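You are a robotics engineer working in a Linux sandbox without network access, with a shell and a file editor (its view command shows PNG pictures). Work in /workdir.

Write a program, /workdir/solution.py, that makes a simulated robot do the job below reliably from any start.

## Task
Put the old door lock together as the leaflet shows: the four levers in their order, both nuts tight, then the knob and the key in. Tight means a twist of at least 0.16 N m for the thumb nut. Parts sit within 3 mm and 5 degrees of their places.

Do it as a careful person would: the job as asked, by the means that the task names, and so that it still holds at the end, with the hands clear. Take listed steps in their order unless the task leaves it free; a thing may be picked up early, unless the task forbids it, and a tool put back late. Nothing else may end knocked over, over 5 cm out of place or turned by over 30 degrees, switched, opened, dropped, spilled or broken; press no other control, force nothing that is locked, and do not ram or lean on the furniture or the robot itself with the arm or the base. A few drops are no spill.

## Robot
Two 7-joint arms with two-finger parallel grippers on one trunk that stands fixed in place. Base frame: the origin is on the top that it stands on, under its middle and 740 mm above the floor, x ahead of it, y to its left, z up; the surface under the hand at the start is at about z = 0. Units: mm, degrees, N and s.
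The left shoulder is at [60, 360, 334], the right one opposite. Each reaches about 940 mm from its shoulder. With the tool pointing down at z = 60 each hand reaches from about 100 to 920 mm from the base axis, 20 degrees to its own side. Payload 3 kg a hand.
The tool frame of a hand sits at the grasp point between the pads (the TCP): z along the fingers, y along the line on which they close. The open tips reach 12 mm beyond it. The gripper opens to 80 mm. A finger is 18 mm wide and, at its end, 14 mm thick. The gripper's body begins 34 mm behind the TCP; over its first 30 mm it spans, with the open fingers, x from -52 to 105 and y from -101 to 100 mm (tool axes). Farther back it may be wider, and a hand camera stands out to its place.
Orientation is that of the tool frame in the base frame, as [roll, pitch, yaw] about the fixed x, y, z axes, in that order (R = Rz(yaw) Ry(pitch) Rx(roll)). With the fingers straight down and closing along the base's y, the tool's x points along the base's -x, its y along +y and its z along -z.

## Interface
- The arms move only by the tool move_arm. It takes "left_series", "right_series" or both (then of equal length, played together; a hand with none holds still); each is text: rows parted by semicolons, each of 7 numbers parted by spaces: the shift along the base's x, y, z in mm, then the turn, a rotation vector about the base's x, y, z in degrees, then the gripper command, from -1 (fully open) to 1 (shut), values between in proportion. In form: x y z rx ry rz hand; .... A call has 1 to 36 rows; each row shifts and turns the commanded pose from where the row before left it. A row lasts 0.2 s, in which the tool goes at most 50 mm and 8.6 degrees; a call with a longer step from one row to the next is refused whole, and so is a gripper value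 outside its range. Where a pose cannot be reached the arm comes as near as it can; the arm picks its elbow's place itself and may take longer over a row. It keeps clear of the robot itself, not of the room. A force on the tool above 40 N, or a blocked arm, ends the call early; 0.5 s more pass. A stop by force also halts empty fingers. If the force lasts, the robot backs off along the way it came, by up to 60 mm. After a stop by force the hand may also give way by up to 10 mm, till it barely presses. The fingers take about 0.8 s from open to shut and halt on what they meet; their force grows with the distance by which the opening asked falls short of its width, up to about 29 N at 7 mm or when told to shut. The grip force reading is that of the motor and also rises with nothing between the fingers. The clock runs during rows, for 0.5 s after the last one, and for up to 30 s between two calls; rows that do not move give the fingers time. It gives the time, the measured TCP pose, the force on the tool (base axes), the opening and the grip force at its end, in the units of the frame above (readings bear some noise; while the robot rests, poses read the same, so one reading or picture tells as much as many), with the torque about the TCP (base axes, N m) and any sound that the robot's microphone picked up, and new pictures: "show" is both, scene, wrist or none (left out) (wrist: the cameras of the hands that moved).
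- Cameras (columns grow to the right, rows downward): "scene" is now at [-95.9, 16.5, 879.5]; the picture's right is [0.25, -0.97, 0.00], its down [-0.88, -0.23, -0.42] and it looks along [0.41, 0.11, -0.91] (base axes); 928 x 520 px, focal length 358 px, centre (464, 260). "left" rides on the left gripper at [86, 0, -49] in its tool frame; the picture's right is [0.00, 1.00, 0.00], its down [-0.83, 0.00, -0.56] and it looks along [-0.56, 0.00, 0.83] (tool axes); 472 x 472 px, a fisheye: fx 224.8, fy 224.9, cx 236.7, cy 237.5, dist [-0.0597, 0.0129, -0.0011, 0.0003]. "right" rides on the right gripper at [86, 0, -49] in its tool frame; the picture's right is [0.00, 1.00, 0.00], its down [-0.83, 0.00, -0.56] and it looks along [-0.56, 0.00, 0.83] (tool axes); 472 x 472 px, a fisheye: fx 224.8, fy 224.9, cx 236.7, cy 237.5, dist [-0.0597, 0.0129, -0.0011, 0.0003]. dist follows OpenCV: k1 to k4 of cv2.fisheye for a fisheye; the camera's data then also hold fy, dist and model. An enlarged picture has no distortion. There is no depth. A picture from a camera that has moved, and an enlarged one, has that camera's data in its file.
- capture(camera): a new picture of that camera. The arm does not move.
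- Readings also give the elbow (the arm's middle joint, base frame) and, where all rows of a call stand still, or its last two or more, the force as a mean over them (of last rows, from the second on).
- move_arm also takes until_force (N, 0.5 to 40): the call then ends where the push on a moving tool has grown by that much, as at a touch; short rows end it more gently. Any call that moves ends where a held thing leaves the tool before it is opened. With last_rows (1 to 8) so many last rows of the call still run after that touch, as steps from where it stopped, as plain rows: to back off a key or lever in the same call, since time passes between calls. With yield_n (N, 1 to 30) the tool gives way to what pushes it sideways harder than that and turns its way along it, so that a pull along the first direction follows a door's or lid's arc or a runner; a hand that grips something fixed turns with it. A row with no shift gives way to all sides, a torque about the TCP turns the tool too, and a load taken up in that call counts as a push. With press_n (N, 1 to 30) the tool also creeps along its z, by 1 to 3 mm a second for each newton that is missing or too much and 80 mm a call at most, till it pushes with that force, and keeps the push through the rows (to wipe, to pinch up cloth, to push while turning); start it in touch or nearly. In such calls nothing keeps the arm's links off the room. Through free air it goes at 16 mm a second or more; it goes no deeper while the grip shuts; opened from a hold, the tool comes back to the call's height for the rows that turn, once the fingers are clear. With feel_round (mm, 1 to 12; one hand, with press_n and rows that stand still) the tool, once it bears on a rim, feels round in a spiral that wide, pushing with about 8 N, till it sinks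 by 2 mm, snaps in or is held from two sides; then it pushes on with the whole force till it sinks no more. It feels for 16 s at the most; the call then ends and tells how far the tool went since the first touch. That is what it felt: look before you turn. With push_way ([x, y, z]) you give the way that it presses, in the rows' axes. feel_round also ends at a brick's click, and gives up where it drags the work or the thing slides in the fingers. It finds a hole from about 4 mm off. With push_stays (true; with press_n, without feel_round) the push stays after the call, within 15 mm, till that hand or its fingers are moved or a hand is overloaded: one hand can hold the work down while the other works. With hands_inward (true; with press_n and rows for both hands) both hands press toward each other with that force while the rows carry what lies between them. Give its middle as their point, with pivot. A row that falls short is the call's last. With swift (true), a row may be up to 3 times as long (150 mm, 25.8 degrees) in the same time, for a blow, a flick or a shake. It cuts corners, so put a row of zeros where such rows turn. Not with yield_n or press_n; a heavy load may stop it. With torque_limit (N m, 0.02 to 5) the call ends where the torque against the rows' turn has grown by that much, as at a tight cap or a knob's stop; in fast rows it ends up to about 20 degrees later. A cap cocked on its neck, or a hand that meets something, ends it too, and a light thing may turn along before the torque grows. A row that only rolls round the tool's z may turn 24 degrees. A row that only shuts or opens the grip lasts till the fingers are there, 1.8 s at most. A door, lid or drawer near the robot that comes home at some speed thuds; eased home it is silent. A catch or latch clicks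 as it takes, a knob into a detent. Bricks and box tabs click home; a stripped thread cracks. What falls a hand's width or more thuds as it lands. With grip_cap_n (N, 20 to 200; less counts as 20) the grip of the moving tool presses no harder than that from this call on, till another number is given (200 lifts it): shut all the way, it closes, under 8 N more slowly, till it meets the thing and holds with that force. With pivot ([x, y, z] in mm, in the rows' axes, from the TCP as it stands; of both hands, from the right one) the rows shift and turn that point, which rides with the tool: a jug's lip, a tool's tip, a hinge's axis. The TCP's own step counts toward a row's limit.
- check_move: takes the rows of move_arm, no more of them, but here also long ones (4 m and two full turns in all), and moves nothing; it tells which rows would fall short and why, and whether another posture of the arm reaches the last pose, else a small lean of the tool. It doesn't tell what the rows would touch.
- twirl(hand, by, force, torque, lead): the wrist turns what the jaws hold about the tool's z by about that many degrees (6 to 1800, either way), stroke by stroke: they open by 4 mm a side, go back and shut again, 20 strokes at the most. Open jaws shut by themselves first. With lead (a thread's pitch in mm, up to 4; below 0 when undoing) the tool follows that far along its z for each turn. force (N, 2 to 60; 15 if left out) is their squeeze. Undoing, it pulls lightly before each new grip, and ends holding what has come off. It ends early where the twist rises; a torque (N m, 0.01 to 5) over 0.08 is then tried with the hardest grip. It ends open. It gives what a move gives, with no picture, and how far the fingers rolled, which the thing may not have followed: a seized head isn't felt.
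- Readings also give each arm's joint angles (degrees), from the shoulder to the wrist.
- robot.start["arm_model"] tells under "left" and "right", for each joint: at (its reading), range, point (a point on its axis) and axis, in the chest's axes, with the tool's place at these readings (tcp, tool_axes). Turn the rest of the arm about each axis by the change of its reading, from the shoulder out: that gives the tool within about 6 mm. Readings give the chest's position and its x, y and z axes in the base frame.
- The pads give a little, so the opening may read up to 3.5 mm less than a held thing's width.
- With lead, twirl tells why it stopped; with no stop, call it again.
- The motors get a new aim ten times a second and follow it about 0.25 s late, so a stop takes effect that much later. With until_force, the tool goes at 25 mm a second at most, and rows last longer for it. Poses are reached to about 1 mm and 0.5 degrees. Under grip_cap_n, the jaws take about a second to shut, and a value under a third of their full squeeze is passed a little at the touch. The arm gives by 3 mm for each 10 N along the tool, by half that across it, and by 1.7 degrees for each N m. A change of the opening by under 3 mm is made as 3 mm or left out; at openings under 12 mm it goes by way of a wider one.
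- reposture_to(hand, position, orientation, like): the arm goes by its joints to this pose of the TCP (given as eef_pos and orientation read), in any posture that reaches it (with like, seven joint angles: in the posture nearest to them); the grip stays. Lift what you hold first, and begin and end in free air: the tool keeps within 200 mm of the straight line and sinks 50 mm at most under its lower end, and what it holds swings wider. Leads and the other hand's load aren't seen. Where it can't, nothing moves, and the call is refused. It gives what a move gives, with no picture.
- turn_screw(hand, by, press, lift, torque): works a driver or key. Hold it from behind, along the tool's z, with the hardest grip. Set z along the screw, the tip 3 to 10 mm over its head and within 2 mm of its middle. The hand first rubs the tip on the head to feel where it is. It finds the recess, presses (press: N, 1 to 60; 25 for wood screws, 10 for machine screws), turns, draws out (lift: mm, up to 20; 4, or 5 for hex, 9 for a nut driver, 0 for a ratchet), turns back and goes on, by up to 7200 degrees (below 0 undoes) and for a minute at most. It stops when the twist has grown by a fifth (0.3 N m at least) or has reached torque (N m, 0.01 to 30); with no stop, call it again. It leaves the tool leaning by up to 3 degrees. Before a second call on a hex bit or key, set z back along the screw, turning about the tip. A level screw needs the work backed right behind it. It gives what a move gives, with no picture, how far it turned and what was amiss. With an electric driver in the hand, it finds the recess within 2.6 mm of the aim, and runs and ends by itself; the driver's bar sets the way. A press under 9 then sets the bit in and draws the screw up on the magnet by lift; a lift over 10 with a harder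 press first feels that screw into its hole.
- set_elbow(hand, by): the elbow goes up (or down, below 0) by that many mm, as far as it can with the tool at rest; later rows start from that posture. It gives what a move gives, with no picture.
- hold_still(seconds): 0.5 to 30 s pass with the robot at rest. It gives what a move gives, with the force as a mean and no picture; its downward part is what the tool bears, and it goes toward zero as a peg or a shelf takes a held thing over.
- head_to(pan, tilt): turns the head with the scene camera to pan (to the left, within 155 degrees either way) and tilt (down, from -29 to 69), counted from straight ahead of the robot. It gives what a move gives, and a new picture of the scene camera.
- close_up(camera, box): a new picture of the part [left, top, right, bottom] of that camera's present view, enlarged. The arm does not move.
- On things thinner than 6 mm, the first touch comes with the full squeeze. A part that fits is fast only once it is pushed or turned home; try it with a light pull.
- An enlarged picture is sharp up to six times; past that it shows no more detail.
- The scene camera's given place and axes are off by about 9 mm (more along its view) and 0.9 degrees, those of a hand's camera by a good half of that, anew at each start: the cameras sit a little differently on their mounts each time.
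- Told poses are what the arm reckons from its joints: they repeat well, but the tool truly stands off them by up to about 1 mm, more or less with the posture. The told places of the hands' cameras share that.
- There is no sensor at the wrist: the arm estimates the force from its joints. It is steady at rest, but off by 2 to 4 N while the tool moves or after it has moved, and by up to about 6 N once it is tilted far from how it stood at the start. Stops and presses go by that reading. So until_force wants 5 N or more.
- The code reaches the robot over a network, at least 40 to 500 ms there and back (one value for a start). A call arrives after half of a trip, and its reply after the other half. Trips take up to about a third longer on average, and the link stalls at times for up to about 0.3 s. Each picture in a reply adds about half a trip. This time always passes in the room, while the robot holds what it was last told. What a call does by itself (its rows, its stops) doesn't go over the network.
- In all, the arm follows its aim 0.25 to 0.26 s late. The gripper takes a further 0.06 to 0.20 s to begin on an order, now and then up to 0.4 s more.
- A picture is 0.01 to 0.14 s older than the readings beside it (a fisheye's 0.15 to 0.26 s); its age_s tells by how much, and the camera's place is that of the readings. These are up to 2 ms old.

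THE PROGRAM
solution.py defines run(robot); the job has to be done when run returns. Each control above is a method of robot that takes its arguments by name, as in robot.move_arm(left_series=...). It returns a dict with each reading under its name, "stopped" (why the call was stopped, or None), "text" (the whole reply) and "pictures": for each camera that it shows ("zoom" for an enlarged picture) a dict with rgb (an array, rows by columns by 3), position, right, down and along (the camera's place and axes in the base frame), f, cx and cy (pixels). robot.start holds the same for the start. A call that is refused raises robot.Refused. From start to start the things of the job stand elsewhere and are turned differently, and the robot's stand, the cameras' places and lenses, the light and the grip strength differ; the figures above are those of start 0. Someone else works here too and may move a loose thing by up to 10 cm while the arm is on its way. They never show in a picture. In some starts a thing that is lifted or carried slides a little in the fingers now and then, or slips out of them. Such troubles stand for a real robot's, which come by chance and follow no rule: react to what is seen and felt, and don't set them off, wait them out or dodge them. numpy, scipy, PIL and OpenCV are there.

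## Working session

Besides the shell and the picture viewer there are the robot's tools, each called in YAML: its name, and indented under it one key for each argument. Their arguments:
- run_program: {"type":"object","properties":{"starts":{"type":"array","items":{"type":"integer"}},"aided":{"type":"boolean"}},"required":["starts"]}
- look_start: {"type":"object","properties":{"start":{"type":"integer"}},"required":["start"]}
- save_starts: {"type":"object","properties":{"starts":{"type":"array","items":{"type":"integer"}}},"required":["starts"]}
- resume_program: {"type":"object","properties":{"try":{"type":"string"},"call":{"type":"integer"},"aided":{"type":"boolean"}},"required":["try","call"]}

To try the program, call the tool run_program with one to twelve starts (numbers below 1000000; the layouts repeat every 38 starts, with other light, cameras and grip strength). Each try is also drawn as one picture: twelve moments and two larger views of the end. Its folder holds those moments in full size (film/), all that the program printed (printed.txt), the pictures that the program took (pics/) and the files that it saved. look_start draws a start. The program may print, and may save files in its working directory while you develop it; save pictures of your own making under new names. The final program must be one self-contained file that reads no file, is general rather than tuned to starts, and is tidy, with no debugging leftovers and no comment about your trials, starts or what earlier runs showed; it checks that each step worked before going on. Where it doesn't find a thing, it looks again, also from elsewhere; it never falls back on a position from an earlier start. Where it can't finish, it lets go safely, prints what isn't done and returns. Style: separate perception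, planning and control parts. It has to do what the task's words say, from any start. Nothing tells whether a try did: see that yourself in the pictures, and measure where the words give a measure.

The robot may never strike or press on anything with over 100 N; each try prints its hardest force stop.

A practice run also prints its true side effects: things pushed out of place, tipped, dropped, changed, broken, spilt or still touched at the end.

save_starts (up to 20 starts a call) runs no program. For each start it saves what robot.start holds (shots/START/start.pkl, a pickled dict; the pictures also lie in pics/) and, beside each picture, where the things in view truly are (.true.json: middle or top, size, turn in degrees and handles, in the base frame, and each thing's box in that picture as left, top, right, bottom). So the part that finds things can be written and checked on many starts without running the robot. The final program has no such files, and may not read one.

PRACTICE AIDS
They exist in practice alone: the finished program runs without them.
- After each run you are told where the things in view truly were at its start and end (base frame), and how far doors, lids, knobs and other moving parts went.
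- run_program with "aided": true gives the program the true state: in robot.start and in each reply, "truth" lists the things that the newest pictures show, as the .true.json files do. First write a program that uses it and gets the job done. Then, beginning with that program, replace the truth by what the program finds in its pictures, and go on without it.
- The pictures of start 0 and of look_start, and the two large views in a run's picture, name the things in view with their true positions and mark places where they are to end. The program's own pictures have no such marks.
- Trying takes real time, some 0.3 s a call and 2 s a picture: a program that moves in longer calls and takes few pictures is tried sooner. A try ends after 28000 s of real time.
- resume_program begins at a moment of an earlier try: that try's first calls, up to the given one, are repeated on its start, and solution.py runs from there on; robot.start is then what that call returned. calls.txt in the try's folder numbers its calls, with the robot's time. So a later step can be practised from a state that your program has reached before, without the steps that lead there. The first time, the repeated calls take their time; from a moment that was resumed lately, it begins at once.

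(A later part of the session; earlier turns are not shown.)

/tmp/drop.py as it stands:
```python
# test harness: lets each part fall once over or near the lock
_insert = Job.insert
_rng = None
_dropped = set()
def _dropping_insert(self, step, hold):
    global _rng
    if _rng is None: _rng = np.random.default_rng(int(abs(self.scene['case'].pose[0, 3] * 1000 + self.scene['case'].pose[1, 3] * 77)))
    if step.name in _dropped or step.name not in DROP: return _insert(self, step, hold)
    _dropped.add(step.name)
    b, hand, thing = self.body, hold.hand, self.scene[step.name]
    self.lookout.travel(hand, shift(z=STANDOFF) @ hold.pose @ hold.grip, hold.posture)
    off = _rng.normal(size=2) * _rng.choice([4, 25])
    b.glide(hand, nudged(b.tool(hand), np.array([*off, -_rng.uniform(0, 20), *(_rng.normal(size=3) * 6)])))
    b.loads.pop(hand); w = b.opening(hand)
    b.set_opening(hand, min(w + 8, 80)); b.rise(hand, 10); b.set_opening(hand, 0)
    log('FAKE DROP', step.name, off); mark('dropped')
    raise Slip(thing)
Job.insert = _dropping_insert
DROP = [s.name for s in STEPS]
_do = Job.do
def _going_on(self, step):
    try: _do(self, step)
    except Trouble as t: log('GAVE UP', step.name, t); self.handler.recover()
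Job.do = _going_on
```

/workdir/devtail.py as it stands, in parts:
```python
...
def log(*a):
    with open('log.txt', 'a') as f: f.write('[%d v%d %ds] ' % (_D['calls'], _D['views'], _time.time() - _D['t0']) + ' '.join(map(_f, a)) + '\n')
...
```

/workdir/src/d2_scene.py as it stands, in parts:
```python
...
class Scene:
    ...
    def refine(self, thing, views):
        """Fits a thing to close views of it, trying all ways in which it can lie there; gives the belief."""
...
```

run_program:
  starts: [4,5,9,30,6]
  aided: true

```text
start 4: the program ran to its end; ended at 1985 s after 828 calls; force stops 0; side effects: none; picture: runs/040_start4/film.png
truly, at the start (base frame, mm): dead bolt middle [189.0, -23.0, 20.0], turned -19.0 degrees; brass lock lever middle [240.0, 195.0, 16.0], turned -2.0 degrees; steel lock lever middle [236.0, 95.0, 16.0], turned -2.0 degrees; copper lock lever middle [242.0, 245.0, 16.0], turned -2.0 degrees; black lock lever middle [238.0, 145.0, 16.0], turned -2.0 degrees; latch bolt middle [339.0, 101.0, 11.0], turned -18.0 degrees; brass follower middle [373.0, 6.0, 11.0], turned -54.0 degrees; lock cover middle [262.0, -422.0, 9.0], turned -37.0 degrees; white door knob middle [630.0, -335.0, 33.0], turned -178.0 degrees; iron door key middle [415.0, -501.0, 43.0], turned -94.0 degrees; thumb nut middle [320.0, -587.0, 8.0], turned 80.0 degrees; thumb nut middle [116.0, -257.0, 8.0], turned -90.0 degrees; leaflet middle [616.0, -70.0, 133.0], turned -94.0 degrees; knob block middle [418.0, -453.0, 13.0], turned -94.0 degrees; lock case middle [350.0, -150.0, 30.0], turned -90.0 degrees; lock parts board middle [239.0, 120.0, 8.0], turned -92.0 degrees
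truly, at the end (base frame, mm): dead bolt middle [329.0, -112.0, 24.0], turned -90.0 degrees; latch bolt middle [375.0, -133.0, 22.0], turned -90.0 degrees; brass follower middle [350.0, -190.0, 27.0], turned 90.0 degrees; lock cover middle [350.0, -150.0, 43.0], turned -90.0 degrees; white door knob middle [349.0, -190.0, 53.0], turned -1.0 degrees; iron door key middle [408.0, 41.0, 3.0], turned 90.0 degrees; thumb nut middle [316.0, -205.0, 45.0], turned -126.0 degrees; thumb nut middle [356.0, -91.0, 44.0], turned 114.0 degrees
Stopped, because dev limit. Not done: key.

start 5: the program ran to its end; ended at 893 s after 459 calls; force stops 0; side effects: none; picture: runs/040_start5/film.png
truly, at the start (base frame, mm): dead bolt middle [375.0, 358.0, 8.0], turned 95.0 degrees; brass lock lever middle [268.0, 452.0, 16.0], turned -17.0 degrees; steel lock lever middle [239.0, 356.0, 16.0], turned -17.0 degrees; copper lock lever middle [283.0, 499.0, 16.0], turned -17.0 degrees; black lock lever middle [253.0, 404.0, 16.0], turned -17.0 degrees; latch bolt middle [254.0, 415.0, 24.0], turned -117.0 degrees; brass follower middle [424.0, 248.0, 11.0], turned -145.0 degrees; lock cover middle [173.0, -172.0, 9.0], turned -27.0 degrees; white door knob middle [388.0, -118.0, 16.0], turned 86.0 degrees; iron door key middle [333.0, -255.0, 43.0], turned -105.0 degrees; thumb nut middle [37.0, -224.0, 8.0], turned 3.0 degrees; thumb nut middle [166.0, -18.0, 8.0], turned -165.0 degrees; leaflet middle [544.0, -54.0, 133.0], turned -79.0 degrees; lock parts board middle [248.0, 379.0, 8.0], turned -107.0 degrees; lock case middle [300.0, 50.0, 30.0], turned -90.0 degrees
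truly, at the end (base frame, mm): dead bolt middle [277.0, 87.0, 24.0], turned -90.0 degrees; brass lock lever middle [277.0, 69.0, 20.0], turned -89.0 degrees; steel lock lever middle [277.0, 69.0, 23.0], turned -91.0 degrees; copper lock lever middle [278.0, 69.0, 25.0], turned -93.0 degrees; black lock lever middle [278.0, 69.0, 28.0], turned -90.0 degrees; latch bolt middle [267.0, -93.0, 6.0], turned -5.0 degrees; brass follower middle [299.0, 10.0, 27.0], turned -91.0 degrees; lock cover middle [173.0, -172.0, 9.0], turned -27.0 degrees; white door knob middle [388.0, -118.0, 16.0], turned 86.0 degrees; iron door key middle [333.0, -256.0, 43.0], turned -104.0 degrees; thumb nut middle [37.0, -224.0, 8.0], turned 3.0 degrees; thumb nut middle [166.0, -18.0, 8.0], turned -165.0 degrees; lock case middle [299.0, 50.0, 30.0], turned -90.0 degrees; leaflet middle [549.0, -53.0, 133.0], turned -80.0 degrees; knob block middle [345.0, -209.0, 13.0], turned -104.0 degrees; lock parts board middle [248.0, 379.0, 8.0], turned -107.0 degrees
(thing, self.views_of(place, 170, 330, (10, 25)), area_round(place, 190)):
       ~~~~~~~~~~~~~^^^^^^^^^^^^^^^^^^^^^^^^^^^^^^^^^^^^^^^^^^^^^^^^^^^^^^^^^^^^^^^^^^^^^^^^^
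  File "solution.py", line 2003, in discover
    for found in self.scene.candidates(thing, views, area):
                 ~~~~~~~~~~~~~~~~~~~~~^^^^^^^^^^^^^^^^^^^^
  File "solution.py", line 1216, in candidates
    yield [(0.93 * score, pose) for score, pose in search_fallen(kind, views, others, area)]
                                                   ~~~~~~~~~~~~~^^^^^^^^^^^^^^^^^^^^^^^^^^^
  File "solution.py", line 1022, in search_fallen
    poses = np.concatenate(seeds)
ValueError: need at least one array to concatenate

start 9: the program ran to its end; ended at 2022 s after 752 calls; force stops 0; side effects: none; picture: runs/040_start9/film.png
truly, at the start (base frame, mm): dead bolt middle [358.0, 234.0, 21.0], turned 138.0 degrees; brass lock lever middle [325.0, 293.0, 16.0], turned -15.0 degrees; steel lock lever middle [298.0, 197.0, 16.0], turned -15.0 degrees; copper lock lever middle [338.0, 342.0, 16.0], turned -15.0 degrees; black lock lever middle [310.0, 246.0, 16.0], turned -16.0 degrees; latch bolt middle [277.0, 327.0, 14.0], turned -104.0 degrees; brass follower middle [336.0, -238.0, 11.0], turned -130.0 degrees; lock cover middle [184.0, -558.0, 9.0], turned -176.0 degrees; white door knob middle [141.0, -231.0, 33.0], turned -25.0 degrees; iron door key middle [235.0, -391.0, 43.0], turned -98.0 degrees; thumb nut middle [378.0, -151.0, 8.0], turned -116.0 degrees; thumb nut middle [41.0, -477.0, 8.0], turned -109.0 degrees; leaflet middle [543.0, -18.0, 133.0], turned -90.0 degrees; lock case middle [250.0, -100.0, 30.0], turned -90.0 degrees; knob block middle [242.0, -343.0, 13.0], turned -98.0 degrees
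truly, at the end (base frame, mm): dead bolt middle [229.0, -62.0, 24.0], turned -90.0 degrees; brass lock lever middle [229.0, -80.0, 20.0], turned -91.0 degrees; copper lock lever middle [228.0, -81.0, 25.0], turned -91.0 degrees; latch bolt middle [275.0, -83.0, 22.0], turned -90.0 degrees; lock cover middle [251.0, -100.0, 43.0], turned -90.0 degrees; white door knob middle [249.0, -139.0, 53.0], turned -88.0 degrees; iron door key middle [264.0, -72.0, 40.0], turned 77.0 degrees; thumb nut middle [216.0, -155.0, 45.0], turned 144.0 degrees; thumb nut middle [256.0, -42.0, 45.0], turned 33.0 degrees
Stopped, because dev limit. Not done: key.

start 30: the program ran to its end; ended at 565 s after 200 calls; force stops 0; side effects: none; picture: runs/040_start30/film.png
truly, at the start (base frame, mm): dead bolt middle [254.0, 458.0, 8.0], turned 93.0 degrees; brass lock lever middle [331.0, 400.0, 16.0], turned 2.0 degrees; steel lock lever middle [334.0, 300.0, 16.0], turned 2.0 degrees; copper lock lever middle [330.0, 450.0, 16.0], turned 2.0 degrees; black lock lever middle [333.0, 350.0, 18.0], turned 2.0 degrees; latch bolt middle [376.0, 353.0, 19.0], turned 63.0 degrees; brass follower middle [215.0, 179.0, 11.0], turned -10.0 degrees; lock cover middle [161.0, 35.0, 9.0], turned 97.0 degrees; white door knob middle [295.0, -416.0, 33.0], turned -132.0 degrees; iron door key middle [300.0, -321.0, 43.0], turned -106.0 degrees; thumb nut middle [375.0, -153.0, 8.0], turned 38.0 degrees; thumb nut middle [458.0, -231.0, 8.0], turned 155.0 degrees; leaflet middle [644.0, -62.0, 133.0], turned -85.0 degrees; lock case middle [350.0, 0.0, 30.0], turned -90.0 degrees; lock parts board middle [336.0, 325.0, 8.0], turned -88.0 degrees
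truly, at the end (base frame, mm): dead bolt middle [254.0, 458.0, 8.0], turned 93.0 degrees; brass lock lever middle [510.0, 259.0, 1.0], turned 30.0 degrees; steel lock lever middle [334.0, 300.0, 16.0], turned 2.0 degrees; copper lock lever middle [530.0, 379.0, 1.0], turned 0.0 degrees; black lock lever middle [333.0, 350.0, 18.0], turned 2.0 degrees; latch bolt middle [376.0, 353.0, 19.0], turned 63.0 degrees; brass follower middle [215.0, 179.0, 11.0], turned -10.0 degrees; lock cover middle [161.0, 35.0, 9.0], turned 97.0 degrees; white door knob middle [295.0, -416.0, 33.0], turned -132.0 degrees; iron door key middle [300.0, -321.0, 43.0], turned -106.0 degrees; thumb nut middle [375.0, -153.0, 8.0], turned 38.0 degrees; thumb nut middle [458.0, -231.0, 8.0], turned 155.0 degrees
Stopped, because dev limit. Not done: dead bolt, brass lever, steel lever, copper lever, black lever, follower, latch, cover, first nut, second nut, knob, key.

start 6: the program ran to its end; ended at 808 s after 297 calls; force stops 0; side effects: none; picture: runs/040_start6/film.png
truly, at the start (base frame, mm): dead bolt middle [327.0, 338.0, 22.0], turned -171.0 degrees; brass lock lever middle [249.0, 436.0, 16.0], turned 18.0 degrees; steel lock lever middle [279.0, 341.0, 16.0], turned 18.0 degrees; copper lock lever middle [233.0, 484.0, 16.0], turned 18.0 degrees; black lock lever middle [264.0, 389.0, 16.0], turned 18.0 degrees; latch bolt middle [165.0, 520.0, 12.0], turned 113.0 degrees; brass follower middle [188.0, 78.0, 11.0], turned -139.0 degrees; lock cover middle [162.0, -172.0, 9.0], turned 118.0 degrees; white door knob middle [406.0, -73.0, 33.0], turned -135.0 degrees; iron door key middle [404.0, -254.0, 43.0], turned -114.0 degrees; thumb nut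 middle [284.0, -388.0, 8.0], turned -96.0 degrees; thumb nut middle [233.0, -48.0, 8.0], turned -148.0 degrees; leaflet middle [580.0, 137.0, 133.0], turned -92.0 degrees; lock case middle [350.0, 50.0, 30.0], turned -90.0 degrees; lock parts board middle [273.0, 365.0, 8.0], turned -72.0 degrees; knob block middle [424.0, -210.0, 13.0], turned -114.0 degrees
truly, at the end (base frame, mm): dead bolt middle [328.0, 90.0, 24.0], turned -90.0 degrees; brass lock lever middle [328.0, 69.0, 20.0], turned -91.0 degrees; steel lock lever middle [328.0, 69.0, 23.0], turned -91.0 degrees; copper lock lever middle [306.0, 68.0, 25.0], turned -90.0 degrees; black lock lever middle [264.0, 389.0, 16.0], turned 18.0 degrees; latch bolt middle [165.0, 520.0, 12.0], turned 113.0 degrees; brass follower middle [188.0, 78.0, 11.0], turned -139.0 degrees; lock cover middle [162.0, -172.0, 9.0], turned 118.0 degrees; white door knob middle [406.0, -73.0, 33.0], turned -135.0 degrees; iron door key middle [404.0, -254.0, 43.0], turned -114.0 degrees; thumb nut middle [284.0, -388.0, 8.0], turned -96.0 degrees; thumb nut middle [233.0, -48.0, 8.0], turned -148.0 degrees
Stopped, because dev limit. Not done: copper lever, black lever, follower, latch, cover, first nut, second nut, knob, key.
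```

```bash
cd /workdir; cat > lc.sh <<'EOF'
#!/bin/bash
# lc.sh RUN from to [width]: short log between two call numbers
f=$(ls -d runs/$1* | head -1)/log.txt
awk -F'[[ ]' -v a=$2 -v b=$3 '/^\[[0-9]+ v/ && $2>=a && $2<=b' $f | grep -v -E "${SKIP:-track|place |approach|flat|candidate|spindle|settled|hover|force on the tool changed|\] bit}" | sed -E 's/ +/ /g; s/\[ /[/g; s/ ([0-9]+)s\]/]/; s/(plan [a-z ]*<[^>]*> [0-9.]* [0-9.]*).*/\1/; s/; the commanded.*//; s/\.0\b//g; s/(refine.*>) (\[[0-9.]* [0-9.]*).*/\1 \2/' | cut -c1-${4:-140}
EOF
chmod +x lc.sh; ./lc.sh 040_start30 110 200 | grep -A40 '= dead bolt'; grep -E 'WILL|FAKE' runs/040*/log.txt | cut -c6-140
```

```text
[127 v58] ===== dead bolt (530 MB)
[127 v58] sits? dead bolt [-74.53 420.28 -15.84 0.04 -0.04 -177.5 ]
[127 v58] in the way copper lever
[127 v58] plan copper lever table left <5.4 0 11 | 180 -15 180> 4.08 5.09
[139 v60] gap 18.90 20
[141 v61] then table <6 0 10.4 | 180 -14.6 -179.9> <530 380 5 | 0 0 0>
[147 v63] set down True <529.8 380.2 4 | 0 -0 -0.1>
[149 v63] sits? dead bolt [-74.53 420.28 -15.84 0.04 -0.04 -177.5 ]
[149 v63] in the way brass lever
[149 v63] plan brass lever table left <2.4 -0 12.1 | 180 30 0> 3.67 5.93
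[161 v65] gap 18.90 20
[163 v66] then table <1.1 -0 12.1 | 179.9 30.2 0.2> <510 260 5 | 0 0 30>
[169 v68] set down True <510.6 260.1 3 | 0.1 0 30.3>
[171 v68] sits? dead bolt [-74.53 420.28 -15.84 0.04 -0.04 -177.5 ]
[171 v68] TROUBLE there is no way to grip the dead bolt
[178 v70] refine dead bolt 0.72 <253.6 458.3 0.5 | -0.3 -0.1 92.6> [0.72 0.72
[178 v70] sits? dead bolt [-74.2 420.24 -15.84 0.04 -0.04 -177.71]
[178 v70] TROUBLE there is no way to grip the dead bolt
[183 v72] refine dead bolt 0.82 <253.7 458.5 -0.1 | 0.5 -0.2 92.4> [0.82 0.79
[183 v72] sits? dead bolt [-74.2 420.41 -15.84 0.04 -0.04 -177.41]
[183 v72] TROUBLE there is no way to grip the dead bolt
[188 v74] refine dead bolt 0.70 <253.5 458.3 -0.2 | 0.1 -0.3 92.5> [0.7 0.66
[188 v74] sits? dead bolt [-74.43 420.19 -15.84 0.04 -0.04 -177.37]
[188 v74] TROUBLE there is no way to grip the dead bolt
[193 v76] refine dead bolt 0.77 <253.7 458.4 0 | -0.5 -0.1 92.4> [0.77 0.75
[193 v76] sits? dead bolt [-74.27 420.38 -15.84 0.04 -0.04 -177.59]
[193 v76] TROUBLE there is no way to grip the dead bolt
[198 v78] refine dead bolt 0.77 <253.6 458.4 -0.4 | -0.2 -0.3 92.3> [0.77 0.73
[198 v78] sits? dead bolt [-74.24 420.14 -15.84 0.04 -0.04 -177.62]
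[198 v78] TROUBLE there is no way to grip the dead bolt
[199 v78] TROUBLE GAVE UP dead bolt
[200 v78] ===== end (530 MB)
040_start4/log.txt:[139 v59 469s] WILL DROP ['knob', 'key']
040_start4/log.txt:[617 v204 2139s] FAKE DROP knob [8.77 0.56]
040_start4/log.txt:[676 v219 2273s] FAKE DROP key [22.18 -1.35]
040_start5/log.txt:[172 v63 561s] WILL DROP ['knob', 'key']
040_start6/log.txt:[140 v59 449s] WILL DROP [np.str_('cover'), np.str_('black lever'), np.str_('copper lever')]
040_start6/log.txt:[240 v88 624s] FAKE DROP copper lever [-6.12  2.53]
040_start9/log.txt:[156 v65 539s] WILL DROP ['knob', 'key']
040_start9/log.txt:[590 v207 2038s] FAKE DROP knob [-23.12 -30.67]
040_start9/log.txt:[714 v235 2258s] FAKE DROP key [ 37.27 -23.4 ]
```

```bash
cd /workdir; ls; wc -l src/*.py; cat drop.py; cat lc.sh
```

```text
build.py
c1.py
c2.py
c3.py
c4.py
c5.py
c6.py
c7.py
c8.py
devfit.py
devtail.py
drop.py
dv.py
ed.py
exp.py
exp_measure.py
kin.py
lc.sh
lg.sh
m1.py
m2.py
m3.py
m4.py
m5.py
mont.py
off.py
pics
resume.py
rp.sh
runs
shots
show.py
sm.sh
solution.py
src
start0
sv.py
t1.py
t2.py
t3.py
t4.py
t5.py
t6.py
tab.py
tr.py
why.py
xlib.py
   132 src/a_head.py
   140 src/b_geo.py
   324 src/c_parts.py
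   173 src/d2_scene.py
   534 src/d_see.py
   495 src/e_plan.py
   120 src/f_ctl.py
   570 src/g_job.py
  2488 total
# test harness: lets some parts fall once over or near the lock, and ends a run that gets nowhere
_insert, _advance = Job.insert, Job.advance
_H = {'rng': None, 'count': {}}
DROPS, DROP = 3, None
def _dropping_insert(self, step, hold):
    if _H['rng'] is None:
        _H['rng'] = r = np.random.default_rng(int(abs(self.scene['knob'].pose[0, 3] * 1000)) if self.scene['knob'].pose is not None else 0)
        near = any(self.scene[n].pose is not None and norm(np.abs(self.scene[n].middle[:2]) - [60, 360]) < 145 for n in ('first nut', 'second nut'))
        _H['drop'] = list(DROP if DROP is not None else ['knob', 'key'][:DROPS] if near else r.choice([s.name for s in STEPS], DROPS, replace=False))
        log('WILL DROP', _H['drop'])
    if step.name not in _H['drop']: return _insert(self, step, hold)
    _H['drop'].remove(step.name); r = _H['rng']
    b, hand, thing = self.body, hold.hand, self.scene[step.name]
    self.lookout.travel(hand, shift(z=STANDOFF) @ hold.pose @ hold.grip, hold.posture)
    off = r.normal(size=2) * r.choice([4, 20])
    b.glide(hand, nudged(b.tool(hand), np.array([*off, -r.uniform(0, 12), *np.clip(r.normal(size=3) * 5, -7, 7)])))
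    b.loads.pop(hand); w = b.opening(hand)
    b.set_opening(hand, min(w + 8, 80)); b.rise(hand, 10); b.set_opening(hand, 0)
    log('FAKE DROP', step.name, off); thing.inspected, thing.fallen = False, True; mark('dropped')
    raise Slip(thing)
Job.insert = _dropping_insert
def _counted(self, step):
    _H['count'][step.name] = n = _H['count'].get(step.name, 0) + 1
    if n > 8: log('TROUBLE GAVE UP', step.name); raise Lost('dev limit')
    return _advance(self, step)
Job.advance = _counted
#!/bin/bash
# lc.sh RUN from to [width]: short log between two call numbers
f=$(ls -d runs/$1* | head -1)/log.txt
awk -F'[[ ]' -v a=$2 -v b=$3 '/^\[[0-9]+ v/ && $2>=a && $2<=b' $f | grep -v -E "${SKIP:-track|place |approach|flat|candidate|spindle|settled|hover|force on the tool changed|\] bit}" | sed -E 's/ +/ /g; s/\[ /[/g; s/ ([0-9]+)s\]/]/; s/(plan [a-z ]*<[^>]*> [0-9.]* [0-9.]*).*/\1/; s/; the commanded.*//; s/\.0\b//g; s/(refine.*>) (\[[0-9.]* [0-9.]*).*/\1 \2/' | cut -c1-${4:-140}
```

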